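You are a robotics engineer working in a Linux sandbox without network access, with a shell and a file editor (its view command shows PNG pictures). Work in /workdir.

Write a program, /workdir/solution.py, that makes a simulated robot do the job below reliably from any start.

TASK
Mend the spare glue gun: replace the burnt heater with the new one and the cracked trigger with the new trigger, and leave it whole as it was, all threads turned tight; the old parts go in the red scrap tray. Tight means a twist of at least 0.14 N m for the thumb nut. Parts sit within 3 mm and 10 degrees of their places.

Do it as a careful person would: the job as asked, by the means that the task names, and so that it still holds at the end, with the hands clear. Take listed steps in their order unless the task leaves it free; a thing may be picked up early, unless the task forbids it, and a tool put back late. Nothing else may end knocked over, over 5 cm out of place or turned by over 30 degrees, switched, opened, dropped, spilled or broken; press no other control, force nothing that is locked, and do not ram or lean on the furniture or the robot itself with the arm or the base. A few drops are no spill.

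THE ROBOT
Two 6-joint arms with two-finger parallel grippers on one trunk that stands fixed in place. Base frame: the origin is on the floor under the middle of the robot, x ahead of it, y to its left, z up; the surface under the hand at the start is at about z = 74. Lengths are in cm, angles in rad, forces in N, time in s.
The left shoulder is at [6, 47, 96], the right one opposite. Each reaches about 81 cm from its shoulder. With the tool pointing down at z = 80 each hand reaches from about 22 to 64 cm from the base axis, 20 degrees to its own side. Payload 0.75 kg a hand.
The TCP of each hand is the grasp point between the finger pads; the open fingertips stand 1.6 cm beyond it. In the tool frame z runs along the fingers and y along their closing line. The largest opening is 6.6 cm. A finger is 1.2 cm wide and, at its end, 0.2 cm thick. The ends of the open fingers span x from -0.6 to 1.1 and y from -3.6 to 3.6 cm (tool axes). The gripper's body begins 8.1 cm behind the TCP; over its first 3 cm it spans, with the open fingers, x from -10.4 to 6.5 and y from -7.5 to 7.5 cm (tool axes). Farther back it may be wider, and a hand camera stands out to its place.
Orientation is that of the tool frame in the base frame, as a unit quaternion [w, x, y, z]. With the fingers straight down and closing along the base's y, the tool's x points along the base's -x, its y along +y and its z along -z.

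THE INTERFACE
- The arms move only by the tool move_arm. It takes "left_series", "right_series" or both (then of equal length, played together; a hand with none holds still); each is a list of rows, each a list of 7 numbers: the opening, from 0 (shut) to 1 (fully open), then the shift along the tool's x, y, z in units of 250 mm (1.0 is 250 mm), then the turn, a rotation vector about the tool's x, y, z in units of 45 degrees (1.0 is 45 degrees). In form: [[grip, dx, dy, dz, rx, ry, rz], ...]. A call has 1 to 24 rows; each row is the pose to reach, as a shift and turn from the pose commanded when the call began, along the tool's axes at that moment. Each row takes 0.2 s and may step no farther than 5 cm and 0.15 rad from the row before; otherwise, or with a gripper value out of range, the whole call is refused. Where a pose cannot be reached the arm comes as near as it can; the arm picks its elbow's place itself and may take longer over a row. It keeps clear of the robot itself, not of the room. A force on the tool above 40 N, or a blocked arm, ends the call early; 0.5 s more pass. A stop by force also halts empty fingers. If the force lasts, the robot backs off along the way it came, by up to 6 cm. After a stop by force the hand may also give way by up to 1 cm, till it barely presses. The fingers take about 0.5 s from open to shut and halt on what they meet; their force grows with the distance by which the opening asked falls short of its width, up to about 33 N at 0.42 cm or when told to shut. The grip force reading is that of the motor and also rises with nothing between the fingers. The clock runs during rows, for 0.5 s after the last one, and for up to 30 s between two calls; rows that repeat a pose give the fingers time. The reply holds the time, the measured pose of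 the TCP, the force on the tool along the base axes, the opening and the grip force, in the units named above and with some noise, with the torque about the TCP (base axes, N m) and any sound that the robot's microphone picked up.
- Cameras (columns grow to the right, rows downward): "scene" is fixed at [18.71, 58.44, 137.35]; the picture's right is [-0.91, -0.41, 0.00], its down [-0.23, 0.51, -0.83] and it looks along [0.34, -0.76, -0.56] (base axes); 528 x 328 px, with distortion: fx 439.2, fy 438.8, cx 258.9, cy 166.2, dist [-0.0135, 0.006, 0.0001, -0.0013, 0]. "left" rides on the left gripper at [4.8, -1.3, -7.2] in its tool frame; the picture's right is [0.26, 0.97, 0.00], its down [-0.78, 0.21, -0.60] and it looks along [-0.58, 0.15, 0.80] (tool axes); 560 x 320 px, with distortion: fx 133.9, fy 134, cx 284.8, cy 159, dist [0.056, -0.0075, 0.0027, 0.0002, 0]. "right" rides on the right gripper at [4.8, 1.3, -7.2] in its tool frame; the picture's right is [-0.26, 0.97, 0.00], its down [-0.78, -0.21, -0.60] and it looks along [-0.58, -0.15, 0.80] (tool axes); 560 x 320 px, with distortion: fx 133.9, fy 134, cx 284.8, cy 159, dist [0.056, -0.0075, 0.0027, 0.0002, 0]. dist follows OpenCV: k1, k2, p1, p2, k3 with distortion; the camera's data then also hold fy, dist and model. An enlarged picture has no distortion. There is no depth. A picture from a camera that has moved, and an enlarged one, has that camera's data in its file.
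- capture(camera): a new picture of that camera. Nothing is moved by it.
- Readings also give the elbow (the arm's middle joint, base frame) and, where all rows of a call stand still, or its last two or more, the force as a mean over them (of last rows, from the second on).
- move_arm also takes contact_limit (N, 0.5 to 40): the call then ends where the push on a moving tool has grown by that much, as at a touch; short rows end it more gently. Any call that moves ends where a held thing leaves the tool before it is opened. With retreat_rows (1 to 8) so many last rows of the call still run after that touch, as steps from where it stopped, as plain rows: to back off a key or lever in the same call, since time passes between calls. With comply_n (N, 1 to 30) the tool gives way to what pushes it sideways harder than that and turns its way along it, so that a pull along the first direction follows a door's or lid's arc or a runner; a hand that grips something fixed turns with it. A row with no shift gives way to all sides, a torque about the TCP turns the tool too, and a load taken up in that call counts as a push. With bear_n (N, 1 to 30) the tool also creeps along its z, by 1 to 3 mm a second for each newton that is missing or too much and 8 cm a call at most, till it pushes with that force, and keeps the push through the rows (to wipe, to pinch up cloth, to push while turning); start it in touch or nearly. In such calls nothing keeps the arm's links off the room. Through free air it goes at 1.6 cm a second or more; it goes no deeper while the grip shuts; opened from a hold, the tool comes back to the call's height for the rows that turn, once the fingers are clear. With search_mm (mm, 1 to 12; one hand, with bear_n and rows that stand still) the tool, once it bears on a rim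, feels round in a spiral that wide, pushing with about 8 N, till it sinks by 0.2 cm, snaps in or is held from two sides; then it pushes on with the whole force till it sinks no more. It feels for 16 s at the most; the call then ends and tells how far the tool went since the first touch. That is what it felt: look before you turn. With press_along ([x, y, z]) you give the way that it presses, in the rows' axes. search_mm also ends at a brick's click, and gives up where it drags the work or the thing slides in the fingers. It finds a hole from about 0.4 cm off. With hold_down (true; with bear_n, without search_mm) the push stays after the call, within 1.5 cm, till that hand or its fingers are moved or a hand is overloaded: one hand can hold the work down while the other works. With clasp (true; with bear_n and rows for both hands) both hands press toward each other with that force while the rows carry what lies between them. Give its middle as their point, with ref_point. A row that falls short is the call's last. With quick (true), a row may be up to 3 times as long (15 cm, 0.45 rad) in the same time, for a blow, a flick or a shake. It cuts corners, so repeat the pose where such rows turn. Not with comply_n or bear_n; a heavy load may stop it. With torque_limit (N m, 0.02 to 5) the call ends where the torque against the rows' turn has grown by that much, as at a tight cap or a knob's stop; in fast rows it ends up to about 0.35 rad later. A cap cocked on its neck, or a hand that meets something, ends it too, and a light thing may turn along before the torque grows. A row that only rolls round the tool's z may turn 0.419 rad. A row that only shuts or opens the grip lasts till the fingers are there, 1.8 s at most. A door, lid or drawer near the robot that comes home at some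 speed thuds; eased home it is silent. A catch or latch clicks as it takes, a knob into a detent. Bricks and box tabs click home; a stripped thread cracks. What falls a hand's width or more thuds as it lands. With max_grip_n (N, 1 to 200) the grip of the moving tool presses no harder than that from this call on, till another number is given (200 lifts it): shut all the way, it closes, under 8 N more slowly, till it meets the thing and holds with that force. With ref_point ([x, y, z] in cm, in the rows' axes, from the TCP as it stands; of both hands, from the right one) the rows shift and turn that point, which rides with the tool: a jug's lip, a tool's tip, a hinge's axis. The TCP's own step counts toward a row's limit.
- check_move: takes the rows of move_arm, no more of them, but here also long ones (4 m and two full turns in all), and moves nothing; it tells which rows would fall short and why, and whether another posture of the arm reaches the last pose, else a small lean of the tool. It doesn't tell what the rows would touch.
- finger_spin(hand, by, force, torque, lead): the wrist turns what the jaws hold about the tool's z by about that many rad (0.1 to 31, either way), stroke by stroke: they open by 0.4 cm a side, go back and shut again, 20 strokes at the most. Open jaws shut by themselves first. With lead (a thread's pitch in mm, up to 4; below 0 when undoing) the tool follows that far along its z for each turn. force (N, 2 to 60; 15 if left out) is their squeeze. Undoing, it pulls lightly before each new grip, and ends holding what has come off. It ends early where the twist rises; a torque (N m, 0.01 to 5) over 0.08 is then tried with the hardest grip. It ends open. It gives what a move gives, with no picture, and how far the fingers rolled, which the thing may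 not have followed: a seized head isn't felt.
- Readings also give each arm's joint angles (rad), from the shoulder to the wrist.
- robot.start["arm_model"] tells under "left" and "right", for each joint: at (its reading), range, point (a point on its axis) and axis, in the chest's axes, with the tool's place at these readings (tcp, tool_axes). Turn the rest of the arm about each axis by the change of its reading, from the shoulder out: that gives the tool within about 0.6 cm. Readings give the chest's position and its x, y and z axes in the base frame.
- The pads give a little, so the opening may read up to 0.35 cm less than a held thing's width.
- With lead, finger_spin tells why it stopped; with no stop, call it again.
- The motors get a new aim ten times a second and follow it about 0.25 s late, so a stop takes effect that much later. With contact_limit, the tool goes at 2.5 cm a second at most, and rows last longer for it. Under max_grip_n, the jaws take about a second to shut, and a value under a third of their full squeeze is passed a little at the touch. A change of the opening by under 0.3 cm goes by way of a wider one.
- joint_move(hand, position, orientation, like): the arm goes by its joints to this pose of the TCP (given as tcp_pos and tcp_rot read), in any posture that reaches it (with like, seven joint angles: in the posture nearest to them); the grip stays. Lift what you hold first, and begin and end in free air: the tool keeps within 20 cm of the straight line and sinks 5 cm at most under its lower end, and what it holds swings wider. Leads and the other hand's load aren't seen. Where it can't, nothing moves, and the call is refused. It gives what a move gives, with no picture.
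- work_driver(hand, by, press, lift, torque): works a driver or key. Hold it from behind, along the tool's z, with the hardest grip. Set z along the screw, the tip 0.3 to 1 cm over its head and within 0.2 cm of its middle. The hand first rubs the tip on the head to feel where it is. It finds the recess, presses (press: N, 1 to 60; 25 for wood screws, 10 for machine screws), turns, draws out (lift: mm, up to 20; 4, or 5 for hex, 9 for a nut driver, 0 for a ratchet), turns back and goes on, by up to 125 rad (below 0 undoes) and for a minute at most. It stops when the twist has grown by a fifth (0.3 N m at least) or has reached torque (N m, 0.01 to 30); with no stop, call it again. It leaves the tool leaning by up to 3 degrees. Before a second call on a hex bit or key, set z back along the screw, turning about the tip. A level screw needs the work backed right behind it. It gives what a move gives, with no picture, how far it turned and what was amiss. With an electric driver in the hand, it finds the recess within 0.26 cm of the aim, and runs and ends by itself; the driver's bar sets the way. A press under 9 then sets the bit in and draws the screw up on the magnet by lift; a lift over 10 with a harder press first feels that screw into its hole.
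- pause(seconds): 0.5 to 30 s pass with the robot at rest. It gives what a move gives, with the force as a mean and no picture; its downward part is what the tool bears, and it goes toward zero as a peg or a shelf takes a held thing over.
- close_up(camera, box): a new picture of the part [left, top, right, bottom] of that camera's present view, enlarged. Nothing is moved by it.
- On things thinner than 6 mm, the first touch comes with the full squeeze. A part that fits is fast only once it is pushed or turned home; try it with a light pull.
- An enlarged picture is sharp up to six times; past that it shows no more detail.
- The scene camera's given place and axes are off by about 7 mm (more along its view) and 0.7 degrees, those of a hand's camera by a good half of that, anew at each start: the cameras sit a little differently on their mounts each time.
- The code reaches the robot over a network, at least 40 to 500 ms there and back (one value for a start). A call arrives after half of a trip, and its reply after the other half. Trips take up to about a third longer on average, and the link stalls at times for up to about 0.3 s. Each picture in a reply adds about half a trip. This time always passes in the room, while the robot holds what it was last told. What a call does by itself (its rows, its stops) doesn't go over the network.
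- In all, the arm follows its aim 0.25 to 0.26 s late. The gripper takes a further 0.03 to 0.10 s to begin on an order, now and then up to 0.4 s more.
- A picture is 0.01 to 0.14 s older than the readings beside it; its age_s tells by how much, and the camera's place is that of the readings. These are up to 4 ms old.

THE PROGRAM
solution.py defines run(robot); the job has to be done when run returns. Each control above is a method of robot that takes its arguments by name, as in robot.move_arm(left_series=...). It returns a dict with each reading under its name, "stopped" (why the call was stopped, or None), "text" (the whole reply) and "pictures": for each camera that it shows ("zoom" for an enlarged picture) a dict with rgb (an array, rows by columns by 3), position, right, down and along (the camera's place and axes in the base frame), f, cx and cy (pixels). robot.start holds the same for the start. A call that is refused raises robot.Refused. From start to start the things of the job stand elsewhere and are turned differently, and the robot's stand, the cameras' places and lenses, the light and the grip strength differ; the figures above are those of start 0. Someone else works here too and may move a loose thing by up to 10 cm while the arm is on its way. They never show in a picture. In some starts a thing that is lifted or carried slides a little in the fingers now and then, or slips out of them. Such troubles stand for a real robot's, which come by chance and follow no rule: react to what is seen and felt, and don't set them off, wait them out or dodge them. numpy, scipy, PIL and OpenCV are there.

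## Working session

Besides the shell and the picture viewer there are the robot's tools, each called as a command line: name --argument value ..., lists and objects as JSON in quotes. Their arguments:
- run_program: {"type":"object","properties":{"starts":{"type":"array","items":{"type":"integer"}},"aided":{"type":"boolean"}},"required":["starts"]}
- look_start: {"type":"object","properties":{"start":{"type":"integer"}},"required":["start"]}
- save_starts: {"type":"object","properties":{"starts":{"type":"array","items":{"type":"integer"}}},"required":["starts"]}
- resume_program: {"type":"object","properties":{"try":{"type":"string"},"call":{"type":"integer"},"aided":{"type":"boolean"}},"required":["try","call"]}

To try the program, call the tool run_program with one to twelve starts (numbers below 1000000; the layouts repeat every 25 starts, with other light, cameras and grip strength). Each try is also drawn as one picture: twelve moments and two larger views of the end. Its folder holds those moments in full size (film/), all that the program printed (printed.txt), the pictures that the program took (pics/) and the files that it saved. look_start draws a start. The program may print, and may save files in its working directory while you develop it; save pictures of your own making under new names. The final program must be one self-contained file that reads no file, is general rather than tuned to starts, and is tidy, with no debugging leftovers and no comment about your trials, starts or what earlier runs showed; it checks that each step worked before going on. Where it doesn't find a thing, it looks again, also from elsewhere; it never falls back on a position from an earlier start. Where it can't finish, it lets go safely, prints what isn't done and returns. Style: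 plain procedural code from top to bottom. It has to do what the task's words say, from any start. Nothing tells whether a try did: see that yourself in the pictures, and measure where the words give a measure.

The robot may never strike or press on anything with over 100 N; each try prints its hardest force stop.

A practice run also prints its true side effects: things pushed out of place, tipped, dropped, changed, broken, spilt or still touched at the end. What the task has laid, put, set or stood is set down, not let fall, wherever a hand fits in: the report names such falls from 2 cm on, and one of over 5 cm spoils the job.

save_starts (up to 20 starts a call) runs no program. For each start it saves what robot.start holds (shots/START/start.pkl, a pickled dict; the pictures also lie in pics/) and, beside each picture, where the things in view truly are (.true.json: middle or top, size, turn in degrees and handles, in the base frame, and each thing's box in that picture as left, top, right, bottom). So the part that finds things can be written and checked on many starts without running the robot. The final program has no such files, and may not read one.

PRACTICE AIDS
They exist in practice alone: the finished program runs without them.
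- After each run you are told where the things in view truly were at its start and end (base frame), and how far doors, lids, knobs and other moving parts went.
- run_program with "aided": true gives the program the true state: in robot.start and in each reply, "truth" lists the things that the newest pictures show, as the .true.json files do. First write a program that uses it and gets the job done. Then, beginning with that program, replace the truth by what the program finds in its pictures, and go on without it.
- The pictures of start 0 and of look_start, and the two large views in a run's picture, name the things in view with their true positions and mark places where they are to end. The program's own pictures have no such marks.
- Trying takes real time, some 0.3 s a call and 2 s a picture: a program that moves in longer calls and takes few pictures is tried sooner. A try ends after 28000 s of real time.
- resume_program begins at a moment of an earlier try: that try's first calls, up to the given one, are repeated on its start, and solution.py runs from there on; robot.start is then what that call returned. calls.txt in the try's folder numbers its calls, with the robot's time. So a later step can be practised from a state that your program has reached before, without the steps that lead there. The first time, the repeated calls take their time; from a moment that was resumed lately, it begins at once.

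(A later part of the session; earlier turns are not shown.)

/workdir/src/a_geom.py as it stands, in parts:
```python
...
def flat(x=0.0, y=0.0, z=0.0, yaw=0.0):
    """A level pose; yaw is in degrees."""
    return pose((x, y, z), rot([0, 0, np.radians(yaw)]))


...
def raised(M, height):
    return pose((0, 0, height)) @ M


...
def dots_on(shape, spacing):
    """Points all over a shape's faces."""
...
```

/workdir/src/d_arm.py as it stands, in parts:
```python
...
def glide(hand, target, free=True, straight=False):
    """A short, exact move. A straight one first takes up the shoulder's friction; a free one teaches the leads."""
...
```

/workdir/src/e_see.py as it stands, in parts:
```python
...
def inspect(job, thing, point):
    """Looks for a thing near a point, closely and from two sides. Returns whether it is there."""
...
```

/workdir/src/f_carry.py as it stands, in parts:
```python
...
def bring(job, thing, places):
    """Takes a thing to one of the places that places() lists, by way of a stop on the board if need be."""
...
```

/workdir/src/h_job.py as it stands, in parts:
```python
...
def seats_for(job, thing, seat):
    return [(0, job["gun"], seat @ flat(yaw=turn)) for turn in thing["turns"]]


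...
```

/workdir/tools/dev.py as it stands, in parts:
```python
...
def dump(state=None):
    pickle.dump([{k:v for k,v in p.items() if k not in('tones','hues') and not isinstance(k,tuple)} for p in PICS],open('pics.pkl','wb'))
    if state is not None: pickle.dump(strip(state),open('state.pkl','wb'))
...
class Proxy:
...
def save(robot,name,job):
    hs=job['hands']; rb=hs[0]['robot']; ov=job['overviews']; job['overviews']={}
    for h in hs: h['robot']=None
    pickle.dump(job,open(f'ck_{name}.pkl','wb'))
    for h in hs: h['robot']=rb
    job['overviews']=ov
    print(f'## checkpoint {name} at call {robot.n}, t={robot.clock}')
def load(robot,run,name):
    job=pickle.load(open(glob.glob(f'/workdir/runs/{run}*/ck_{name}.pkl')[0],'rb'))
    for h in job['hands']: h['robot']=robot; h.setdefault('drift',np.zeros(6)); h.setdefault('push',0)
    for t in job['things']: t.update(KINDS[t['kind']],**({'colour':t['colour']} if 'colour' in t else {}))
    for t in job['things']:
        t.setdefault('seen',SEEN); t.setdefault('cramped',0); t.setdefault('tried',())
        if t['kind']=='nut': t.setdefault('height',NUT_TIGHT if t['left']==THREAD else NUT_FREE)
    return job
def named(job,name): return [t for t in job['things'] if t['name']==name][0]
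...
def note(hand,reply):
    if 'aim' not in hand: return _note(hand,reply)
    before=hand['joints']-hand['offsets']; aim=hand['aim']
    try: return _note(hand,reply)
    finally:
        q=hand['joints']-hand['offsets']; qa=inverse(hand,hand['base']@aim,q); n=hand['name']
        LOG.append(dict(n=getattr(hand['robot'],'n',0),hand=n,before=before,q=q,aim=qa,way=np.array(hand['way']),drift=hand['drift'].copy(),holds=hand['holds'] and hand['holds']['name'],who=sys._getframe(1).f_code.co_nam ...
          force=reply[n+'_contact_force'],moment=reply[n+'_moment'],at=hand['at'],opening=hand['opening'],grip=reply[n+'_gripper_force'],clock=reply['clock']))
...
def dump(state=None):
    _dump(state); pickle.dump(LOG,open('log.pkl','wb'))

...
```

```bash
cd /workdir && cat src/e_see.py src/c_shapes.py
```

```text
# ---------------------------------------------------------------- things and where they are

# Colours, as ranges of red, blue and light against the bench's beige (logarithms).
COLOURS = {"green": ((-9, -0.35), (-9, 9), (-1.3, 9)), "red": ((0.4, 9), (-0.3, 9), (-9, 9)), "orange": ((0.22, 0.9), (-9, -0.13), (-9, 9)),
           "brass": ((-0.15, 0.3), (-9, -0.2), (-9, 9)), "dark": ((-0.3, 0.35), (-0.2, 9), (-9, -0.5))}
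# Tilts (degrees): up to the first a thing is taken to lie level; past the second it is laid flat before use.
LEVEL, ASKEW = 9, 15
ANYHOW = (0.5, 0.5, 0.5, 10, 10, 10)


def new_thing(job, name, kind, on=None, seat=None, **more):
    """A thing of the job. One that is on another moves with it; one without a pose has not been found yet."""
    thing = {"turns": (0,), "rolls": (0,), "seen": SEEN, "cramped": 0, "tried": (), **KINDS[kind],
             "name": name, "kind": kind, "on": on, "lost": on is None, **more}
    thing["pose"] = None if on is None else on["pose"] @ (SEATS[kind] if seat is None else seat)
    thing["dots"] = dots_on(thing["shape"], 0.35)
    job["things"].append(thing)
    return thing


def middle_of(thing, M=None):
    return apply(thing["pose"] if M is None else M, (thing["dots"].min(0) + thing["dots"].max(0)) / 2)


def levelled(thing, M):
    return flat(*middle_of(thing, M), yaw_of(M)) @ pose(-middle_of(thing, np.eye(4)))


def shift(job, thing, M):
    for other in job["things"]:
        if other["on"] is thing:
            other["pose"] = M @ inv(thing["pose"]) @ other["pose"]
    thing["pose"] = M


def known(job, *but):
    return [thing for thing in job["things"] if not thing["lost"] and not any(thing is other for other in but)]


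def outside_of(job, thing):
    """The shape that a thing shows, and the things near it that may hide it. The gun's body shows together with its cover."""
    lids = [other for other in known(job) if other["on"] is thing and other["kind"] == "cover"]
    shape = join(thing["shape"], *[moved(lid["shape"], inv(thing["pose"]) @ lid["pose"]) for lid in lids])
    near = [other for other in known(job, thing, *lids) if thing["pose"] is not None and norm(middle_of(other) - middle_of(thing)) < 16]
    return shape, [(other["shape"], other["pose"]) for other in near]


def refit(job, pics, thing, spread, span=0.0, turn=0.0, reach=9):
    """Corrects a thing's pose by the pictures, if they show it. Returns how well they do."""
    shape, others = outside_of(job, thing)
    M, score = fit(pics, shape, thing["pose"], spread, span, turn, others, reach)
    if score > SEEN:
        shift(job, thing, M)
    return score


def hues(pic):
    if "hues" not in pic:
        r, g, b = np.moveaxis(np.log(cv2.GaussianBlur(pic["rgb"].astype(np.float32), (0, 0), 1.0) + 4), 2, 0)
        values = np.dstack([r - g, b - g, g])
        beige = (g > np.percentile(g, 40)) & (r - g > -0.1) & (r - g < 0.45) & (b - g < 0)
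        pic["hues"] = values - np.median(values[beige] if beige.any() else values[0], axis=0)
    return pic["hues"]


def coloured(pic, colour):
    """Which pixels have a colour, the fingers aside."""
    low, high = np.array(COLOURS[colour]).T
    mask = ((hues(pic) > low) & (hues(pic) < high)).all(2).astype(np.uint8)
    for corners in np.clip(pixels(pic, pic["fingers"]), -4000, 4000).astype(np.int32):
        cv2.fillConvexPoly(mask, corners, 0)
    return cv2.morphologyEx(mask, cv2.MORPH_OPEN, np.ones((3, 3), np.uint8))


def on_plane(pic, uv, height):
    rays = np.c_[(uv - (pic["cx"], pic["cy"])) / pic["f"], np.ones(len(uv))] @ pic["pose"][:3, :3].T
    return pic["pose"][:3, 3] + rays * (height - pic["pose"][2, 3]) / np.minimum(rays[:, 2:], -0.2)


def over(thing, point, spare=0.0):
    """Whether a point lies over the gun's body or its cover."""
    return cv2.pointPolygonTest(OUTLINE.astype(np.float32), apply(inv(thing["pose"]), point)[:2].tolist(), True) > -spare


def on_ground(job, pic, uv, thing):
    """Where pixels that show a thing lie, be it on the cover, on the board or on the bench beside the board."""
    for cover in known(job, thing):
        if cover["kind"] == "cover" and thing["area"] < 50:
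            points = on_plane(pic, uv, cover["pose"][2, 3] + 1.6 + thing["spot"][2])
            if over(cover, points.mean(0)):
                return points
    points = on_plane(pic, uv, job["floor"] + thing["spot"][2])
    if job["gun"]["lost"] or (np.abs(apply(inv(job["gun"]["pose"]), points.mean(0)) - BOARD_MIDDLE)[:2] < BOARD_HALF).all():
        return points
    return on_plane(pic, uv, job["floor"] - BOARD + thing["spot"][2])


def patches(job, pic, thing):
    """The middles of the patches of a thing's colour and size in a picture, likeliest first."""
    if not thing["colour"]:
        return []
    labels, found = cv2.connectedComponents(coloured(pic, thing["colour"]))[1], []
    for label in np.flatnonzero(np.bincount(labels.ravel())[1:] > 30) + 1:
        points = on_ground(job, pic, np.argwhere(labels == label)[:, ::-1], thing)
        depth = apply(inv(pic["pose"]), points)[:, 2]
        areas = depth ** 3 / pic["f"] ** 2 / (pic["pose"][2, 3] - points[:, 2])
        size = np.log(areas.sum() / thing["area"])
        if -1.0 < size < 1.0:
            found.append((abs(size), np.average(points, 0, areas)))
    return [point for _, point in sorted(found, key=lambda patch: patch[0])[:3]]


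def in_view(pic, thing, M):
    """The share of a thing that lies in the picture and not behind the fingers."""
    points = apply(inv(pic["pose"]) @ M, thing["dots"][::len(thing["dots"]) // 100 + 1])
    return (in_picture(pic, pixels(pic, points)) & ~hidden(points, pic["fingers"])).mean()


def search(job, pic, thing, points, slopes=(np.zeros(3),)):
    """The pose that suits a picture best, with the thing's spot near one of the points, turned anyhow and sloping in one of these ways."""
    shape = GUN if thing["kind"] == "body" else thing["shape"]
    blockers, tries = blockers_in(pic, []), []
    span = 2.0 if thing["area"] > 50 else 1.2
    for point in points:
        for slope in slopes:
            for yaw in range(0, 360 if slope.any() else 360 // len(thing["turns"]), 24):
                M = flat(*point, yaw) @ pose(R=rot(np.radians(slope))) @ pose(-np.array(thing["spot"]))
                tries.append(rough_fit(pic, shape, M, span, 12, blockers, 70))
    spread = ANYHOW if len(slopes) > 1 else (0.5, 0.5, 0.8, 2, 2, 5)
    tries = [fit([pic], shape, M, spread, reach=14) for M, _ in sorted(tries, key=lambda t: -t[1])[:2 + len(slopes)]]
    return max([(M, score * in_view(pic, thing, M) ** 0.5) for M, score in tries], key=lambda t: t[1], default=(None, 0.0))


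# ---------------------------------------------------------------- looking with the hands

CARRY = 4.8
LOOKOUTS = [(42, -4), (38, -26), (54, -24), (54, -4), (30, -8), (44, -42), (36, 14), (52, 16), (62, -38), (28, -38), (40, 32)]
SLOPES = [np.zeros(3)] + [25 * heading(a) for a in (0, 90, 180, 270)]
ON_EDGE = [np.array([0, 90, 0]), np.array([0, -90, 0]), np.array([90, 0, 0])]


def rise(hand, job, height=CARRY + 0.6):
    """Lifts the hand, with its load, straight up to a height over the board; a stretched arm draws it in a little."""
    lift = job["floor"] + height - lowest(hand, hand["at"])
    target = raised(hand["at"], max(lift, 0))
    for _ in range(5):
        if inverse(hand, target, hand["joints"]) is None:
            target = pose(-0.4 * heading(bearing(hand, target[:3, 3]))) @ target
    if lift > 3:
        move(hand, target)
    elif lift > 0.25:
        glide(hand, target, straight=True)


def rest(hand, job):
    """Takes a hand out of the way, to its own side."""
    if not hand["resting"]:
        rise(hand, job, 9)
        travel(hand, pose((36, 42 * hand["side"], job["floor"] + 25), tool_down(0)))
        hand["resting"] = True


def take_turn(hand, job):
    """Makes room for one hand to work. At its first turn it learns where it truly is."""
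    for other in job["hands"]:
        if other is not hand:
            rest(other, job)
    hand["resting"] = False
    if not hand["trued"] and not job["gun"]["lost"]:
        study_gun(hand, job)


def hand_for(job, point):
    """The hand to look at a place with: one that is at work, if it gets near."""
    return min(job["hands"], key=lambda hand: max(distance(hand, point), 62) + 3 * hand["resting"] + 4 * (not hand["trued"]) + 0.1 * hand["side"])


def view_from_above(hand, job, point, height, radius, turn=0.0):
    """Takes the open hand over a place and returns a picture of it."""
    way, far = bearing(hand, point), distance(hand, point)
    tool = pose((*(np.asarray(point)[:2] + heading(way)[:2] * min(1.8, 63 - far)), job["floor"] + height),
                tool_down(way + turn, np.clip(2 * (far - 53), 0, 22), way))
    for _ in range(15):
        if margin(hand, tool) < 0:
            tool = pose(-heading(way)) @ tool
    rise(hand, job)
    if hand["holds"] is None:
        ask_opening(hand, FULL_OPENING)
    travel(hand, tool)
    return close_view(hand, level(ring(radius, *point[:2], n=8), job["floor"] + 1))


def study_gun(hand, job):
    """Looks at the gun from several sides and corrects the hand's readings by what it sees."""
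    gun, views = job["gun"], []
    G, shape = gun["pose"], outside_of(job, gun)[0]
    way = bearing(hand, G[:3, 3])
    middle = G[:3, 3] + heading(way) * min(0, 55 - distance(hand, G[:3, 3]))
    rise(hand, job)
    ask_opening(hand, FULL_OPENING)
    for out, up, yaw, lean in ((0, 14, 0, 0), (0, 14, 120, 0), (4, 10, 50, 20), (4, 10, -50, 20), (0, 14, -120, 0), (0, 9, 0, 0)):
        target = pose(middle + out * heading(way) + (0, 0, up), tool_down(way + yaw, lean, way))
        if margin(hand, target) < 0:
            continue
        travel(hand, target)
        if not views and not find_mount(hand):
            continue
        pic = close_view(hand, apply(G, level(OUTLINE, 2)))
        seen = fit([pic], shape, G, (1, 1, 1, 3, 3, 3), 2.0 if views else 3.5, 6, reach=14)[0]
        seen, score = fit([pic], shape, seen, (1, 1, 1, 3, 3, 3), 0.4, 1)
        if score > 0.55:
            G = seen
            views.append((hand["joints"], inv(pic["pose"]) @ seen))
    if len(views) < 3:
        raise Setback("the %s camera doesn't show the gun well" % hand["name"])
    G, spread = true_up(hand, views, G, job["floor"])
    print("   trued", ps(G), round(spread, 3), len(views))  # DEV
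    if any(other["trued"] for other in job["hands"]):
        hand["base"] = gun["pose"] @ inv(G)
        locate(hand, hand["read"])
    else:
        shift(job, gun, G)
        job["floor"] = G[2, 3]
    hand["trued"] = True


def taken(job, thing, point):
    """Whether a small thing that is known lies at a point."""
    return any(other["kind"] in ("nut", "heater") and norm((apply(other["pose"], other["dots"]) - point)[:, :2], axis=1).min() < 0.4
               for other in known(job, thing) if other["on"] is None)


def spot_in(job, pic, thing, point, radius):
    """The pose of a thing near a point that suits a picture best, and how well."""
    points = [p for p in patches(job, pic, thing) if norm((p - point)[:2]) < radius and not taken(job, thing, p)]
    if not thing["colour"]:
        points = [point + (x, y, 0) for x in (-2.4, 0, 2.4) for y in (-2.4, 0, 2.4)]
    elif thing["kind"] == "cover":
        points.append(point)
    best = search(job, pic, thing, points)
    if best[1] < 0.62 and "grip" in thing:
        best = max(best, search(job, pic, thing, points, SLOPES + ON_EDGE * (thing["area"] < 50)), key=lambda t: t[1])
    return best


def inspect(job, thing, point):
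    """Looks for a thing near a point, closely and from two sides. Returns whether it is there."""
    hand, big, enough = hand_for(job, point), thing["area"] > 50, (SEEN + thing["seen"]) / 2
    height, radius = (15, 11) if big else (8.5, 6.5)
    take_turn(hand, job)
    first = view_from_above(hand, job, point, height, radius, -30)
    M, score = spot_in(job, first, thing, point, radius)
    if score < enough - 0.1:
        return False
    shape = GUN if thing["kind"] == "body" else thing["shape"]
    second = view_from_above(hand, job, middle_of(thing, M), height, radius, 30)
    if hand["trued"]:
        guesses = [guess for guess in (M, spot_in(job, second, thing, apply(M, thing["spot"]), radius / 2)[0]) if guess is not None]
        guesses += [guess @ NUT_OVER for guess in guesses if thing["kind"] == "nut"]
        M, score = max([fit([second, first], shape, guess, ANYHOW, reach=14) for guess in guesses], key=lambda t: t[1])
    else:
        M, score = fit([second], shape, M, ANYHOW, 2.0, 5, reach=14)
    print("   inspect", thing["name"], ps(M), round(tilt_of(M)), round(score, 2))  # DEV
    if score < enough:
        return False
    M = min([M @ about(middle_of(thing, np.eye(4)), rot([np.radians(roll), 0, 0])) for roll in thing["rolls"]], key=tilt_of)
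    if tilt_of(M) < (3.5 if thing["kind"] == "cover" else LEVEL) or "grip" not in thing:
        M = levelled(thing, M)
    if thing["pose"] is None:
        thing["pose"] = M
    shift(job, thing, M)
    gun = job["gun"]
    thing["lost"], thing["on"] = False, gun if thing is not gun and over(gun, middle_of(thing)) else None
    return True


def find(job, thing):
    """Finds a thing: first where it was last, then from above that place and from the other lookouts."""
    places = [np.array([x, y, job["floor"]]) for x, y in LOOKOUTS]
    if thing["pose"] is not None:
        last = np.r_[apply(thing["pose"], thing["spot"])[:2], job["floor"] + thing["spot"][2]]
        if inspect(job, thing, last):
            return
        places = [last] + sorted(places, key=lambda place: norm(place - last))
        job["overviews"].clear()
    for place in places:
        key = tuple(place[:2])
        if key not in job["overviews"]:
            hand = hand_for(job, place)
            take_turn(hand, job)
            job["overviews"][key] = view_from_above(hand, job, place, 18, 14)
        pic = job["overviews"][key]
        for point in patches(job, pic, thing):
            if not taken(job, thing, point) and search(job, pic, thing, [point])[1] > 0.3 and inspect(job, thing, point):
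                return
    raise Trouble("the %s isn't to be seen" % thing["name"])
# ---------------------------------------------------------------- the things' shapes (cm)
# The gun's own axes: x toward its rear, y toward its top, z up from the board.

TIP = 1.6
PAD = 0.34
FINGER = loft(level([(-2.16, 0.55), (1.93, 0.55), (1.98, 2.51), (-2.16, 2.51)], -4.0), level(rect(-0.155, 0.835, 0, 0.18), TIP), skip=(0,))
FINGER_BULK = join(loft(level([(-2.26, 0.48), (2.02, 0.48), (2.07, 2.6), (-2.26, 2.6)], -4.0), level(rect(-0.21, 0.89, -0.05, 0.24), TIP + 0.05)),
                   moved(lathe([(0.85, 0.5), (0.85, 2.6)], 2.44, 4.75, n=12), pose(R=rot([-np.pi / 2, 0, 0]))))

OUTLINE = np.array([(-7.99, 4.06), (-5.96, 2.85), (-1.92, 2.85), (-0.94, 1.13), (2.1, 1.12), (3.64, -6.47), (4.46, -7.17), (7.44, -6.77),
                    (7.96, -5.85), (6.1, 2.8), (6.85, 2.85), (7.25, 3.55), (7.25, 6.3), (6.44, 7.08), (-5.96, 7.05), (-7.99, 5.83)])
STUDS = np.array([(0.75, 6.15), (5.45, -4.45)])
STUD = lathe([(0.25, 1.3), (0.25, 3.65), (0.17, 3.8)], n=16, skip=(0, 1))
BODY = join(prism(OUTLINE, 0, 0.3, skip=(1,)), wall(OUTLINE[:4], 0.31, 1.3), wall(np.vstack([(1.72, 1.13), OUTLINE[4:]]), 0.31, 1.3),
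            *[join(lathe([(0.5, 0.3), (0.5, 1.3)], *stud, n=16, skip=(0,)), moved(STUD, pose((*stud, 0)))) for stud in STUDS])
COVER = join(prism(OUTLINE, 0, 1.6, skip=(0,)), mark(rect(-5.8, -0.93, 4.04, 5.9), 1.61), *[mark(ring(0.32, *stud), 1.61) for stud in STUDS])
NUT = join(lathe([(0.99, 0.23), (0.978, 1.14)], n=32), mark(ring(0.906, n=32), 1.18), mark(ring(0.285), 1.15),
           bulk(lathe([(0.58, 0.01), (0.58, 0.23)], n=12)), *[moved(mark(ring(r), 0), pose(R=rot([np.pi, 0, 0]))) for r in (0.27, 0.6)])
NUT_OVER = about((0, 0, 0.69), rot([np.pi, 0, 0]))
GUN = join(BODY, moved(COVER, pose((0, 0, 1.3))), *[moved(NUT, pose((*stud, 2.92))) for stud in STUDS])
FEEDER = prism(rect(-1.345, 1.345, -0.9, 0.9), 0, 1.32, skip=(0,))
LINK = join(prism(np.vstack([arc(0.65, 1.6, 0, -125, 125, 17), arc(0.65, -1.6, 0, 55, 305, 17)]), 0, 0.7),
            mark(ring(0.29, 1.6), 0.7), mark(ring(0.29, -1.6), 0.7))
TRIGGER_PIN = (1.72, 0.29)
TRIGGER = join(prism(np.vstack([arc(0.86, 0, 0, 42, 338, 22), arc(0.45, *TRIGGER_PIN, -80, 100, 9)]), 0, 1.32), mark(ring(0.334), 1.32),
               prism([(0.795, -0.79), (-0.8, -0.8), (-1.29, -5.06), (-0.88, -5.43), (-0.02, -5.13)], 0, 1.23),
               lathe([(0.21, 1.32), (0.21, 1.77), (0.14, 2.0)], *TRIGGER_PIN, n=12, skip=(0, 1)))
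HEATER_AXIS = pose((0, 0, 1.01), rot([0, np.pi / 2, 0]))
HEATER = join(prism(rect(-1.88, 1.88, -0.972, 0.972), 0.04, 1.98), moved(lathe([(0.7, 1.88), (0.7, 3.555)], skip=(0,)), HEATER_AXIS),
              moved(lathe([(0.155, -5.83), (0.5, -4.6), (0.5, -1.88)], skip=(1, 2)), HEATER_AXIS))
TRAY_RIM = np.vstack([(6.5, 0.02), arc(1, 5.5, 5.25, 0, 90, 4), arc(1, -5.5, 5.25, 90, 180, 4), arc(1, -5.5, -5.25, 180, 270, 4),
                      arc(1, 5.5, -5.25, 270, 360, 4), (6.5, 0)])
TRAY = join(wall(TRAY_RIM, 0.24, 2.5), bulk(prism(rect(-6, 6, -5.7, 5.7), 0, 0.4)))

# The bench's height and the board's, and the board's middle and half its size in the gun's axes.
BENCH, BOARD = 74.0, 1.2
BOARD_MIDDLE, BOARD_HALF = np.array([-0.8, -2.75, 0]), np.array([37.0, 16.0])

# Flat room to put things down: its middle and half its size, in the gun's and in the tray's axes.
BOARD_ROOM = (BOARD_MIDDLE, BOARD_HALF - 1.5)
TRAY_ROOM = ((0, 0, 0.4), (5.4, 5.1))

# How well a shape has to fit a picture, as a rule and where its edges are faint.
SEEN, FAINT = 0.45, 0.33

# A kind of thing. colour and spot: what to look for, and where on it. turns, rolls: those about its z and x that leave it alike.
# grip: where the fingertips' middle goes, with the headings that the tool may take there and the width between the pads.
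# spares: other grips, for a thing that lies too close to something. entry: how far it has to be lifted to come clear of its seat.
KINDS = {
    "body": {"shape": BODY, "colour": "green", "spot": (1.7, 2.2, 2.9), "area": 100},
    "feeder": {"shape": FEEDER},
    "tray": {"shape": TRAY, "colour": "red", "spot": (0, 0, 1.5), "area": 160, "turns": (0, 180)},
    "cover": {"shape": COVER, "colour": "green", "spot": (1.7, 2.2, 1.6), "area": 90,
              "grip": (4.4, -0.5, 0.7), "headings": (101.5, -78.5), "width": 4.3, "entry": 2.55},
    "nut": {"shape": NUT, "colour": "brass", "spot": (0, 0, 0.9), "area": 3.5, "turns": range(0, 360, 30),
            "grip": (0, 0, 0.35), "headings": range(0, 360, 30), "width": 2.0, "entry": 0.45, "seen": FAINT,
            "spares": [{"headings": (yaw, yaw + 180)} for yaw in (0, 90, 45, 135)]},
    "link": {"shape": LINK, "colour": "dark", "spot": (0, 0, 0.6), "area": 5, "turns": (0, 180), "rolls": (0, 180),
             "grip": (0, 0, 0.13), "headings": (0, 180), "width": 1.1, "entry": 0.55, "spares": [{"headings": (90, 270), "width": 4.5}]},
    "heater": {"shape": HEATER, "colour": "red", "spot": (2.7, 0, 1.2), "area": 2.4, "rolls": (0, 90, 180, 270),
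               "grip": (-0.1, 0, 1.17), "headings": (0, 180), "width": 2.0, "entry": 1.0, "spares": [{"grip": (-0.1, 0, 1.5)}]},
    "trigger": {"shape": TRIGGER, "colour": "orange", "spot": (0, -1.8, 1.1), "area": 10,
                "grip": (-0.25, -2.3, 0.5), "headings": (-99, 81), "width": 1.42, "entry": 1.5,
                "spares": [{"grip": (1.7, 0.29, 0.6), "headings": (9.5, 189.5), "width": 0.95}]},
}

# Where the parts sit in the gun.
NUT_TIGHT, NUT_FREE = 2.92, 3.42
SEATS = {"cover": flat(z=1.3), "feeder": flat(4.2, 4.95, 0.33), "link": flat(3.2, 3.75, 1.82, 49), "heater": flat(-4.01, 4.96, 0.3),
         "trigger": flat(0.44, 2.25, 0.35)}
```

```bash
cd /workdir && cat src/d_arm.py
```

```text
# ---------------------------------------------------------------- arms

JOINTS = [0, 1, 3, 4, 5, 6]
FULL_OPENING = 6.64
DOWN = np.diag([-1.0, 1.0, -1.0])
# Friction: by how much each joint's aim must lead it (rad) to turn it down and up its range, and the least turn worth asking for.
LEAD = np.array([[-0.0027, -0.042, -0.012, -0.003, -0.0055, -0.004], [0.0027, -0.0075, 0.001, 0.003, 0.002, 0.004]])
LEAST_TURN = np.array([0.0005, 0.001, 0.0025, 0.0015, 0.0015, 0.004])
# The upward force that a hand reads when it has come down on something.
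TOUCH = 4.5
# How far ahead and how high the robot's own front beam stands, and the points of a hand that stand out most.
BEAM = (17.3, 82.5)
BULGES = [(x, side * y, z) for x, y, z in ((-11.5, 3.5, -8.1), (7.2, 3.5, -6.8), (1.0, 7.2, -4.0)) for side in (1, -1)]


class Trouble(Exception):
    """A step that could not be done."""


class Setback(Exception):
    """A try that went wrong and may be repeated."""


def square(axes):
    u, _, v = np.linalg.svd(np.array(axes, float).T)
    return u @ v


def new_hand(robot, name):
    """All that is known of one hand. Its joints and its pose are the readings, corrected by what the pictures show."""
    model, chest = robot.start["arm_model"][name], pose(robot.start["chest position"], square(robot.start["chest axes"]))
    hand = {"robot": robot, "name": name, "side": 1 if name == "left" else -1, "drift": np.zeros(6), "grip": 1.0, "sent grip": 1.0,
            "zero": np.array(model["at"])[JOINTS], "range": np.array(model["range"])[JOINTS],
            "axes": unit(np.array(model["axis"])[JOINTS]) @ chest[:3, :3].T, "points": apply(chest, np.array(model["point"])[JOINTS]),
            "home": chest @ pose(model["tcp"], square(model["tool_axes"])), "way": np.zeros(6),
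            "offsets": np.zeros(6), "base": np.eye(4), "trued": False, "resting": False, "holds": None}
    note(hand, robot.start)
    hand["aim"] = hand["read"]
    hand["lens"] = robot.start["pictures"][name]
    hand["mount"] = inv(hand["read"]) @ pose(hand["lens"]["position"], square([hand["lens"][axis] for axis in ("right", "down", "along")]))
    return hand


def locate(hand, read):
    q = inverse(hand, hand["base"] @ read, hand["angles"])
    hand["read"], hand["joints"] = read, (hand["angles"] if q is None else q) + hand["offsets"]
    hand["at"] = forward(hand, hand["joints"])[0]


def note(hand, reply):
    name = hand["name"]
    w, x, y, z = reply[name + "_tcp_rot"]
    hand["angles"] = np.array(reply[name + "_joint angles"])[JOINTS]
    hand["opening"], hand["push"] = reply[name + "_opening"], reply[name + "_contact_force"][2]
    locate(hand, pose(reply[name + "_tcp_pos"], Rotation.from_quat([x, y, z, w]).as_matrix()))
    if reply["stopped"]:
        hand["aim"] = hand["read"]
    thing = hand["holds"]
    if thing:
        thing["pose"] = hand["at"] @ thing["held"]
        if hand["opening"] < 0.55 * thing["width"] or "left the tool" in (reply["stopped"] or ""):
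            hand["holds"], thing["lost"] = None, True
            raise Setback("the %s slipped out of the fingers" % thing["name"])
    return reply


def forward(hand, q):
    """The tool's pose at these joint angles, and its rates of change with them."""
    M, lines = hand["base"], []
    for axis, point, turn in zip(hand["axes"], hand["points"], q - hand["zero"]):
        lines.append((M[:3, :3] @ axis, M[:3, :3] @ point + M[:3, 3]))
        M = M @ about(point, rot(axis * turn))
    M = M @ hand["home"]
    axes, points = np.array(lines).transpose(1, 0, 2)
    return M, np.c_[np.cross(axes, M[:3, 3] - points), axes].T


def ways(turns, share=1.0):
    return np.sign(turns) * (np.abs(turns) > share * LEAST_TURN)


def lead(hand, way):
    return hand["drift"] + LEAD.mean(0) + way * (LEAD[1] - LEAD[0]) / 2


def aim_for(hand, q, way):
    """The pose to command so that the joints, turning these ways (-1, 0 or 1), come to rest at q."""
    return inv(hand["base"]) @ forward(hand, q - hand["offsets"] + lead(hand, way))[0]


def inverse(hand, target, q):
    """The joint angles near q that reach a pose, or None."""
    for _ in range(25):
        M, J = forward(hand, q)
        miss = np.r_[target[:3, 3] - M[:3, 3], rotvec(target[:3, :3] @ M[:3, :3].T)]
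        if np.abs(miss).max() < 1e-4:
            return q
        step = np.linalg.lstsq(J, miss, rcond=None)[0]
        q = q + step * min(1.0, 0.6 / np.abs(step).max())
        q[2] = max(q[2], 0.25)
    return None


def turn_between(a, b, axis):
    """The turn about an axis that takes a toward b."""
    across = axis[[1, 2, 0]] * a[[2, 0, 1]] - axis[[2, 0, 1]] * a[[1, 2, 0]]
    return np.arctan2(across @ b, a @ b - (a @ axis) * (b @ axis))


def posture(hand, target):
    """The usual joint angles (elbow up, forearm unrolled) for a pose, or None where it is out of reach."""
    axes, (shoulder, elbow, wrist) = hand["axes"], hand["points"][[1, 2, 4]]
    change = inv(hand["base"]) @ target @ inv(hand["home"])
    upper, fore, reach = elbow - shoulder, wrist - elbow, apply(change, wrist) - shoulder
    bend = (reach @ reach - upper @ upper - fore @ fore) / (2 * norm(upper) * norm(fore))
    if abs(bend) > 0.98:
        return None
    turns = np.zeros(6)
    turns[0] = turn_between(upper + fore, reach, axes[0])
    bent = turn_between(upper, fore, axes[2])
    turns[2] = np.sign(bent) * np.arccos(bend) - bent
    swing, bending = rot(axes[0] * turns[0]), rot(axes[2] * turns[2])
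    turns[1] = turn_between(upper + bending @ fore, swing.T @ reach, axes[1])
    rest = (swing @ rot(axes[1] * turns[1]) @ bending).T @ change[:3, :3]
    bent = turn_between(axes[3], axes[5], axes[4])
    turns[4] = np.sign(bent) * np.arccos(np.clip(axes[3] @ rest @ axes[5], -1, 1)) - bent
    bending = rot(axes[4] * turns[4])
    turns[3] = turn_between(bending @ axes[5], rest @ axes[5], axes[3])
    turns[5] = turn_between(axes[4], (rot(axes[3] * turns[3]) @ bending).T @ rest @ axes[4], axes[5])
    return (hand["zero"] + turns + np.pi) % (2 * np.pi) - np.pi


def margin(hand, target):
    """How far (rad) the joints are from the ends of their useful ranges at a pose; below 0 if out of reach or close to the robot's beam."""
    q = posture(hand, target)
    if q is None:
        return -1.0
    (low, high), q = hand["range"].T, q - hand["offsets"]
    off_beam = (apply(target, BULGES)[:, ::2] - BEAM).max(1).min()
    return min((high - q).min() - 0.05, (q - low).min() - 0.05, (q[2] - 0.45) / 2, (q[4] - 0.3) / 2, 1.3 - abs(q[3]), (off_beam - 1.2) / 25)


def between(A, B, share):
    return pose(A[:3, 3] + share * (B[:3, 3] - A[:3, 3]), A[:3, :3] @ rot(share * rotvec(inv(A) @ B)))


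def at_ease(hand):
    """The aim with which friction holds every joint where it is."""
    return aim_for(hand, hand["joints"], np.zeros(6))


def play(hand, aims, **options):
    """Sends a list of aims, one a row; a new opening comes first, with the arm at ease. Returns the last reply."""
    goals = [(hand["grip"], aim) for aim in aims]
    if hand["grip"] != hand["sent grip"] or not aims:
        goals = [(hand["sent grip"], at_ease(hand)), (hand["grip"], at_ease(hand))] + goals
    last, steps, hand["sent grip"] = hand["aim"], [], hand["grip"]
    for grip, aim in goals:
        D = inv(last) @ aim
        only_rolls = norm(D[:3, 3]) + norm(D[:2, 2]) < 1e-6
        count = int(max(norm(D[:3, 3]) / 4.8, norm(rotvec(D)) / (0.41 if only_rolls else 0.145))) + 1
        steps += [(grip, between(last, aim, (k + 1) / count)) for k in range(count)]
        last = aim
    for first in range(0, len(steps), 24):
        shifts = [(grip, inv(hand["aim"]) @ aim) for grip, aim in steps[first:first + 24]]
        rows = [[float(v) for v in (grip, *D[:3, 3] / 25, *rotvec(D) / (np.pi / 4))] for grip, D in shifts]
        hand["aim"] = steps[first:first + 24][-1][1]
        reply = note(hand, hand["robot"].move_arm(**{hand["name"] + "_series": rows}, **options))
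        if reply["stopped"]:
            break
    return reply


def follow(hand, poses, bearing_down=False, **options):
    """Moves the tool through poses, each joint's aim leading it by its friction. Bearing down, the shoulder never lifts."""
    path = [hand["joints"]]
    for M in poses:
        path.append(inverse(hand, M, path[-1]))
        if path[-1] is None:
            raise Setback("a place is out of the %s hand's reach" % hand["name"])
    aims = []
    for before, q in zip(path, path[1:]):
        way = ways(q - before, 1 / len(poses))
        way[1] = max(way[1], 0.5) if bearing_down else way[1]
        if not aims and way[1] != hand["way"][1]:
            aims.append(aim_for(hand, before, 0.8 * way))
        aims.append(aim_for(hand, q, way))
    reply = play(hand, aims + aims[-1:], **options)
    hand["way"] = way
    return reply


def move(hand, target, step=3.0, **options):
    """Moves the tool in a straight line to a pose."""
    D = inv(hand["at"]) @ target
    count = int(max(norm(D[:3, 3]) / step, norm(rotvec(D)) / 0.13)) + 1
    return follow(hand, [between(hand["at"], target, (k + 1) / count) for k in range(count)], **options)


def learn(hand, before, aimed):
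    """Corrects the leads by those that the joints show after a move through free air."""
    shown, way = aimed - hand["joints"], ways(hand["joints"] - before, 1.5)
    expected = np.where(way != 0, lead(hand, way), np.clip(shown, lead(hand, -1), lead(hand, 1)))
    hand["drift"] = np.clip(hand["drift"] + 0.5 * np.clip(shown - expected, -0.016, 0.016), -0.03, 0.03)


def aim_joints(hand, q, way, free):
    before, aimed, aim = hand["joints"], q + lead(hand, way), aim_for(hand, q, way)
    x, y, z, w = Rotation.from_matrix(aim[:3, :3]).as_quat()
    like = np.insert(aimed - hand["offsets"], 2, 0)
    hand["way"] = way
    try:
        reply = hand["robot"].joint_move(hand=hand["name"], position=aim[:3, 3].tolist(), orientation=[w, x, y, z], like=like.tolist())
    except hand["robot"].Refused:
        return play(hand, [aim, aim])
    hand["aim"] = aim
    note(hand, reply)
    if free and not reply["stopped"] and hand["push"] < TOUCH:
        learn(hand, before, aimed)
    return reply


def miss_of(hand, target):
    """How far the fingertips are beside, and above, where they would be with the tool at a pose."""
    miss = apply(hand["at"], (0, 0, TIP)) - apply(target, (0, 0, TIP))
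    return norm(miss[:2]), miss[2]


def check_arrival(hand, target, limit):
    """Where the hand has stayed far beside its goal, stops it from pushing on."""
    if miss_of(hand, target)[0] > limit:
        aim_joints(hand, hand["joints"], np.zeros(6), False)
        raise Setback("the %s hand didn't get where it was sent" % hand["name"])


def glide(hand, target, free=True, straight=False):
    """A short, exact move. A straight one first takes up the shoulder's friction; a free one teaches the leads."""
    goal = inverse(hand, target, hand["joints"])
    if goal is None:
        raise Setback("a place is out of the %s hand's reach" % hand["name"])
    way = ways(goal - hand["joints"])
    if straight and way[1] and way[1] != hand["way"][1]:
        aim_joints(hand, hand["joints"], 0.7 * way * (np.arange(6) == 1), False)
    reply = aim_joints(hand, goal, way, free)
    check_arrival(hand, target, 1.8)
    return reply


def settle(hand, target, beside, above, tries):
    """Glides until the readings show a pose within these limits. Returns whether they do."""
    for attempt in range(tries + 1):
        miss = miss_of(hand, target)
        if miss[0] < beside and abs(miss[1]) < above and norm(rotvec(inv(hand["at"]) @ target)) < 0.012 + 0.1 * beside:
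            return True
        if attempt == tries or (attempt and hand["push"] > 2 * TOUCH):
            return False
        glide(hand, target)


def lowest(hand, M):
    """The height of the lowest point of the fingertips and of what they hold, with the tool at M."""
    tips = level(rect(-0.2, 0.9, -hand["opening"] / 2, hand["opening"] / 2), TIP)
    points = np.vstack([tips, apply(hand["holds"]["held"], hand["holds"]["dots"])]) if hand["holds"] else tips
    return apply(M, points)[:, 2].min()


def at_height(hand, M, height):
    """The pose M, raised if need be so that nothing of the hand or its load is below a height."""
    return raised(M, max(0.0, height - lowest(hand, M)))


def travel(hand, target):
    """Goes to a pose through free air, the joints turning evenly and the lowest point rising or sinking evenly."""
    goal = posture(hand, target)
    goal = None if goal is None else inverse(hand, target, goal)
    if goal is None:
        raise Setback("a place is out of the %s hand's reach" % hand["name"])
    start, aims, hand["drift"] = hand["joints"].copy(), [], 0.5 * hand["drift"]
    heights = lowest(hand, hand["at"]), lowest(hand, target)
    roll = np.degrees(goal[5] - start[5] - goal[0] + start[0])
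    if abs(roll) > 30 and abs(start[5] + np.radians(roll)) < 3.0 and tilt_of(hand["at"]) > (178 if hand["holds"] else 168):
        count = int(abs(roll) / 23) + 1
        sense = np.sign(hand["axes"][5] @ hand["home"][:3, 2])
        aims = [at_ease(hand) @ flat(yaw=sense * roll * (k + 1) / count) for k in range(count)]
        start[5] += np.radians(roll)
    D = inv(forward(hand, start)[0]) @ target
    count = int(max(norm(D[:3, 3]) / 4.0, norm(rotvec(D)) / 0.125, abs(goal[5] - start[5]) / 0.3)) + 1
    before = start
    for share in np.arange(1, count + 1) / count:
        q = start + (goal - start) * share
        M = forward(hand, q)[0]
        even = inverse(hand, raised(M, heights[0] + share * (heights[1] - heights[0]) - lowest(hand, M)), q)
        q = q if even is None else even
        way, before = ways(q - before, 1 / count), q
        aims.append(aim_for(hand, q, way))
    reply = play(hand, aims + aims[-1:])
    hand["way"] = way
    if reply["stopped"]:
        raise Setback("the %s hand was stopped on its way" % hand["name"])
    check_arrival(hand, target, 3.5)


def ask_opening(hand, width):
    """The fingers go to this opening before the next move."""
    hand["grip"] = float(np.clip(width / FULL_OPENING, 0, 1))
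    if hand["grip"] != hand["sent grip"]:
        hand["way"] = np.zeros(6)


def set_opening(hand, width, **options):
    ask_opening(hand, width)
    return play(hand, [], **options)


def tool_down(yaw, lean=0.0, toward=0.0):
    """The tool's axes, pointing down with the camera on the side opposite to yaw, and leaning in a direction (degrees)."""
    a = np.radians(toward)
    return rot(np.radians(lean) * np.array([np.sin(a), -np.cos(a), 0])) @ rot([0, 0, np.radians(yaw)]) @ DOWN


def distance(hand, point):
    return norm(np.asarray(point)[:2] - hand["points"][1, :2])


def bearing(hand, point):
    d = np.asarray(point)[:2] - hand["points"][1, :2]
    return np.degrees(np.arctan2(d[1], d[0]))


# ---------------------------------------------------------------- hand cameras

def finger_triangles(opening):
    return np.vstack([moved(FINGER_BULK, pose((0, s * opening / 2, 0), np.diag([1, s, 1.0])))["tris"] for s in (1, -1)])


def placed(hand, pic):
    """Adds to a picture of a hand camera where the tool, the camera and the fingers are."""
    pic["tool"], pic["pose"] = hand["at"], hand["at"] @ hand["mount"]
    pic["fingers"] = apply(inv(hand["mount"]), finger_triangles(hand["opening"]))
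    return pic


def close_view(hand, points):
    """An enlarged picture that just holds these points."""
    height, width = hand["lens"]["rgb"].shape[:2]
    uv = pixels(hand["lens"], apply(inv(hand["at"] @ hand["mount"]), points))
    low, high = np.clip(uv.min(0), 0, (width, height)), np.clip(uv.max(0), 0, (width, height))
    half = np.array([width, height]) / 2 * np.clip(((high - low) / (width, height)).max(), 1 / 6, 0.7)
    middle = np.clip((low + high) / 2, half, (width, height) - half)
    box = [int(round(v)) for v in (*(middle - half), *(middle + half))]
    return placed(hand, hand["robot"].close_up(camera=hand["name"], box=box)["pictures"]["zoom"])


def around(point, radius):
    return np.asarray(point) + radius * np.vstack([np.eye(3), -np.eye(3)])


def find_mount(hand):
    """Finds where the camera truly sits, from the open fingers in its picture."""
    pair = join(*[moved(FINGER, pose((0, s * hand["opening"] / 2, 0), np.diag([1, s, 1.0]))) for s in (1, -1)])
    pic = close_view(hand, apply(hand["at"], [(x, y, z) for x in (-1.5, 1.5) for y in (-4.6, 4.6) for z in (0, 2.4)]))
    pic["fingers"] = pic["fingers"][:0]
    tries = [fit([pic], pair, pic["tool"] @ pose((0, 0, z)), (0.6, 0.6, 0.6, 0.3, 0.3, 0.3), span=1.2, reach=16) for z in (-0.3, 0.4, 1.1)]
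    tool, score = max(tries, key=lambda t: t[1])
    if score > 0.55:
        hand["mount"] = inv(tool) @ pic["pose"]
    return score > 0.55


def true_up(hand, views, guess, height):
    """Finds the joints' offsets and the camera's place from views (joint angles, pose in the camera's axes) of a level thing near a height.

    Returns the thing's pose and how far the views still disagree (cm)."""
    def misses(x):
        thing, mount = inv(flat(*x[12:])), nudged(np.eye(4), x[6:12]) @ hand["mount"]
        gaps = [thing @ forward(hand, q + x[:6])[0] @ mount @ seen for q, seen in views]
        gaps = [np.r_[D[:3, 3] / 0.04, rotvec(D) / 0.003] for D in gaps]
        return np.r_[np.concatenate(gaps), x[:6] / [0.002, 0.05, 0.05, 0.05, 0.05, 0.05], x[6:12] / [0.05, 0.03, 0.15, 0.005, 0.005, 0.005],
                     (x[14] - height) / 0.15]

    result = least_squares(misses, np.r_[np.zeros(12), guess[:3, 3], yaw_of(guess)], x_scale="jac", loss="soft_l1", f_scale=2.0)
    hand["offsets"] = hand["offsets"] + result.x[:6]
    hand["mount"] = nudged(np.eye(4), result.x[6:12]) @ hand["mount"]
    locate(hand, hand["read"])
    return flat(*result.x[12:]), 0.04 * np.sqrt(np.mean(result.fun[:6 * len(views)] ** 2))
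```

```bash
cd /workdir && ls runs | tail -8 && cat runs/045_start249/printed.txt | grep -n "checkpoint\|Again\|inspect\|plan" | head -30
```

```text
042_start244
043_start240
044_start240
045_start245
045_start246
045_start247
045_start248
045_start249
1:   inspect glue gun [42.55 -0.45 74.98] rv[ -0.1   3.4 -90.2] 3 0.85
3:   inspect scrap tray [ 33.74 -29.02  75.23] rv[ 0.8  0.3 88.5] 1 0.87
4:## checkpoint 14 at call 26, t=45.4
6:   inspect new heater [ 53.04 -22.3   75.23] rv[   0.1   -0.5 -102.1] 0 0.74
7:## checkpoint 13 at call 32, t=55.8
9:   inspect new trigger [33.78 -9.79 75.16] rv[ -0.6  -0.4 -68.2] 1 0.89
10:## checkpoint 12 at call 36, t=63.3
93:Again: the fingers missed the upper nut
94:   inspect upper nut [50.02 -5.37 77.84] rv[ 0.1 -2.6 36.6] 3 0.66
95:  plan upper nut right [49.77 -5.89 79.79] rv[-146.5  -96.2  -10.2] [ 44.94 -12.95  75.12] rv[-0.  -0.  58.8] True False 323.4
102:## checkpoint 11 at call 152, t=357.9
140:  plan lower nut right [39.34 -6.99 81.11] rv[177.1  31.5  -0.2] [ 48.91 -16.91  75.11] rv[-0.  -0.  -1.3] True False 451.9
144:## checkpoint 10 at call 206, t=467.0
146:  plan cover right [43.09 -6.03 78.71] rv[179.3  15.9   0. ] [31.53  7.52 75.11] rv[ -0.   -0.  -61.3] True False 467.0
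153:## checkpoint 09 at call 232, t=501.2
155:  plan link right [47.33 -4.74 78.71] rv[167.9 -64.8   0. ] [ 40.84 -16.84  75.16] rv[ -0.   -0.  -61.2] True False 501.2
162:## checkpoint 08 at call 262, t=538.6
164:  plan burnt heater right [48.93  1.35 78.18] rv[-114.3 -111.7  -26.4] [ 35.68 -25.58  75.63] rv[ 0.   0.  -1.5] True False 538.6
171:## checkpoint 07 at call 286, t=571.3
173:  plan cracked trigger right [43.26 -1.7  77.71] rv[178.2 -15.2  12.5] [ 38.11 -32.21  75.53] rv[  0.1   0.1 -91.3] True False 571.3
180:## checkpoint 06 at call 314, t=608.4
182:  plan new heater right [ 52.85 -23.18  77.86] rv[-125.4 -101.3  -28.9] [49.01  2.22 75.54] rv[  0.1   0.  -91.5] True False 608.4
192:## checkpoint 05 at call 344, t=647.1
194:  plan new trigger right [ 31.22 -10.48  77.28] rv[178.9  20.1   0. ] [46.14 -2.12 75.57] rv[  0.   -0.  -90.8] True False 647.1
204:## checkpoint 04 at call 374, t=690.6
208:  plan link right [ 40.74 -16.29  77.01] rv[154.2 -92.7   0.1] [47.6  -4.89 76.91] rv[  0.   -0.  -41.2] True False 690.6
218:## checkpoint 03 at call 397, t=718.2
220:  plan cover right [32.71  3.14 77.43] rv[168.9  62.1   0.4] [43.99 -1.58 76.56] rv[ -0.   0. -91.] True False 718.2
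229:## checkpoint 02 at call 431, t=760.4
231:  plan upper nut right [ 45.05 -13.16  76.76] rv[-145.   -90.7  -18.9] [50.16 -2.34 78.62] rv[-0.  -0.  59.1] True False 760.4
```

```bash
cd /workdir && cat > solution.py <<'EOF'
exec(open('/workdir/tools/dev.py').read())
def run(robot):
    robot=Proxy(robot,152); job=load(robot,'045_start249','11'); job.pop('steps')
    for t in job['things']:
        if t['kind']=='nut': t.update(rolls=(0,),dots=dots_on(NUT,.35),shape=NUT)
    for h in job['hands']:
        note(h,robot.start)
        if not h['resting']: glide(h,raised(h['at'],0.3))
    nut=named(job,'upper nut'); nut['lost']=True
    try:
        bring(job, nut, lambda: seats_for(job, nut, flat(*nut["stud"], NUT_FREE)))
        save(robot,'aa',job)
        inspect(job,nut,nut['pose'][:3,3])
    except (Trouble,Setback) as e: print('TROUBLE',e)
    finally: dump()
EOF
```

```text
(no output)
```

resume_program --try "045_start249" --call 152

```text
start 249: the program ran to its end; ended at 536 s after 109 calls; force stops 0; side effects: none; picture: runs/046_start249/film.png
truly, at the start (base frame, cm): new heater middle [52.9, -20.2, 76.2], turned -100.0 degrees; new trigger middle [31.3, -10.5, 76.2], turned -67.0 degrees; glue gun cover middle [43.3, -0.7, 77.3], turned -90.0 degrees; thumb nut middle [49.4, -1.5, 78.7], turned -90.0 degrees; thumb nut middle [38.8, -6.2, 78.7], turned -90.0 degrees; burnt heater middle [48.2, 4.4, 76.5], turned -90.0 degrees; cracked trigger middle [43.2, -1.6, 76.4], turned -90.0 degrees; red scrap tray top [33.5, -28.5, 75.6], turned 90.0 degrees; beige project board middle [40.5, 0.0, 75.0], turned -90.0 degrees; glue gun body middle [43.3, -0.7, 77.1], turned -90.0 degrees; red scrap tray middle [33.5,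 -28.5, 76.4], turned -90.0 degrees; glue gun leaflet middle [68.8, -10.8, 87.3], turned -91.0 degrees
truly, at the end (base frame, cm): new heater middle [52.9, -20.2, 76.2], turned -100.0 degrees; new trigger middle [31.3, -10.5, 76.2], turned -67.0 degrees; glue gun cover middle [43.3, -0.6, 77.3], turned -90.0 degrees; thumb nut middle [49.5, -1.3, 79.2], turned 39.0 degrees; thumb nut middle [38.9, -6.1, 78.7], turned -90.0 degrees; burnt heater middle [48.2, 4.5, 76.5], turned -89.0 degrees; cracked trigger middle [43.3, -1.6, 76.4], turned -87.0 degrees; red scrap tray top [33.5, -28.5, 75.6], turned 90.0 degrees; glue gun body middle [43.3, -0.6, 77.1], turned -90.0 degrees; beige project board middle [40.5, 0.0, 75.0], turned -90.0 degrees; glue gun leaflet middle [68.8, -10.8, 87.3], turned -91.0 degrees; red scrap tray middle [33.5, -28.5, 76.4], turned -90.0 degrees
et round the upper nut
  lay flat upper nut right 2.0 [ 46.39 -12.4   76.47] rv[ -49.1 -141.9  -13.6] [ 38.02 -18.68  77.56] rv[-163.8    0.1   74.7]
   see askew [ 45.28 -12.52  76.07] rv[ -49.9 -172.6   -0.1] 0.68
   gripped upper nut 1.82 [ 0.21 -0.    0.23] [0.35 0.07 0.38] [0.52 1.06 0.91 0.49 1.45 0.96]
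   lower [-0.01 -0.02 -0.11] ([0.06, 0.06, 1.34], 0.4) ([-0.06, 0.0, 0.92], 1.6) ([-0.02, 0.02, 0.67], 1.0) ([-0.05, 0.03, 0.19], 2.2) ([-0.06, 0.01, -0.15], 1.4) ([0.05, 0.07, -0.26], 6.7)
   inspect upper nut [ 38.54 -18.44  76.06] rv[ 70.2 -72.1 -70.5] 92 0.69
  lay flat upper nut right 2.0 [ 36.95 -18.39  76.92] rv[174.9  -3.5  40.4] [ 39.05 -16.68  77.43] rv[  0.1 151.   -0. ]
   see askew [ 38.59 -18.58  76.04] rv[-127.     1.3  126.4] 0.9
   gripped upper nut 1.8 [-0.01  0.05  0.02] [0.03 0.18 0.08] [ 0.9   0.49  2.04 -0.8   0.47 -1.53]
   lower [-0.02  0.04  0.03] ([-0.14, -0.09, 1.31], 0.9) ([-0.03, -0.01, 0.96], 1.3) ([0.03, 0.07, 0.55], 1.4) ([0.01, -0.06, 0.12], 2.2) ([0.04, 0.0, -0.1], 2.6) ([0.14, 0.05, -0.12], 11.9)
   inspect upper nut [ 38.76 -16.29  75.27] rv[ 3.2 -1.5 37.8] 3 0.73
  plan upper nut right [ 39.49 -16.22  77.18] rv[  11.2 -164.6    1.5] [50.13 -2.24 78.64] rv[ -0.    0.  -90.1] True False 479.0
   see upper nut [14.86 -5.16  0.07] rv[ -0.    0.1 122. ] 0.63 level [-0.    0.01  0.03] 0.64 loose [-0.01 -0.16 -0.12] rv[-6.9  1.4  0.7] 0.64
   gripped upper nut 1.81 [-0.02 -0.    0.12] [ 0.02 -0.02  0.13] [0.67 0.76 1.42 0.17 1.18 0.56]
   load [ 0.03 -0.01 -0.01] rv[-0.  -0.   0.1] 0.7 loose [-0.08 -0.01  0.1 ] rv[-0.1 -0.4 -0.2] 0.74
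   gun [43.93 -1.54 75.19] rv[ -0.   -0.  -90.2] 0.77
   load [ 0.   -0.   -0.01] rv[ 0. -0.  0.] 0.71 loose [-0.05 -0.01  0.09] rv[-0.1 -0.4 -0.3] 0.73
   gun [43.96 -1.52 75.19] rv[ -0.   -0.  -90.2] 0.77
   lower [ 0.01 -0.   -0.08] ([0.12, 0.09, 0.51], 0.8) ([-0.02, -0.03, 0.05], 1.1) ([0.06, 0.02, -0.02], 9.5)
   load [ 0.02 -0.01 -0.  ] rv[ 0.  0. -0.] 0.71 loose [-0.06 -0.01  0.05] rv[-0.1  0.6 -0. ] 0.72
   gun [43.56 -1.51 75.21] rv[  0.    0.  -90.2] 0.33
   lower [0.01 0.04 0.07] ([0.01, -0.19, 0.11], -0.5) ([0.03, -0.13, 0.0], 1.3) ([0.13, -0.04, -0.02], 4.5) ([0.16, 0.07, -0.09], 12.5)
   gun [43.96 -1.53 75.15] rv[ -0.    0.  -90.6] 0.74
   see upper nut [0.79 6.14 3.42] rv[ 0.  -0.   0.1] 0.73 level [ 0.01 -0.02 -0.13] 0.74 loose [ 0.07 -0.03 -0.14] rv[-0.3 -3.5 -1. ] 0.76
## checkpoint aa at call 257, t=525.2
   inspect upper nut [50.18 -2.33 78.53] rv[ 0.4 -1.4 37.7] 1 0.69
```

```bash
cd /workdir && head -12 runs/046_start249/printed.txt
```

```text
   inspect upper nut [ 45.29 -12.49  76.01] rv[-175.5  -19.4   -1.1] 177 0.75
Again: no hand gets a grip on the upper nut as it lies
  lay flat upper nut right 2.0 [ 45.31 -13.22  76.76] rv[-105.5  103.    38.4] [ 42.63 -13.67  77.26] rv[132.3 -76.5  48.1]
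   see askew [ 45.52 -11.72  76.03] rv[-125.5 -127.8   -0.3] 0.45
Again: the fingers don't get round the upper nut
  lay flat upper nut right 2.0 [ 46.39 -12.4   76.47] rv[ -49.1 -141.9  -13.6] [ 38.02 -18.68  77.56] rv[-163.8    0.1   74.7]
   see askew [ 45.28 -12.52  76.07] rv[ -49.9 -172.6   -0.1] 0.68
   gripped upper nut 1.82 [ 0.21 -0.    0.23] [0.35 0.07 0.38] [0.52 1.06 0.91 0.49 1.45 0.96]
   lower [-0.01 -0.02 -0.11] ([0.06, 0.06, 1.34], 0.4) ([-0.06, 0.0, 0.92], 1.6) ([-0.02, 0.02, 0.67], 1.0) ([-0.05, 0.03, 0.19], 2.2) ([-0.06, 0.01, -0.15], 1.4) ([0.05, 0.07, -0.26], 6.7)
   inspect upper nut [ 38.54 -18.44  76.06] rv[ 70.2 -72.1 -70.5] 92 0.69
  lay flat upper nut right 2.0 [ 36.95 -18.39  76.92] rv[174.9  -3.5  40.4] [ 39.05 -16.68  77.43] rv[  0.1 151.   -0. ]
   see askew [ 38.59 -18.58  76.04] rv[-127.     1.3  126.4] 0.9
```

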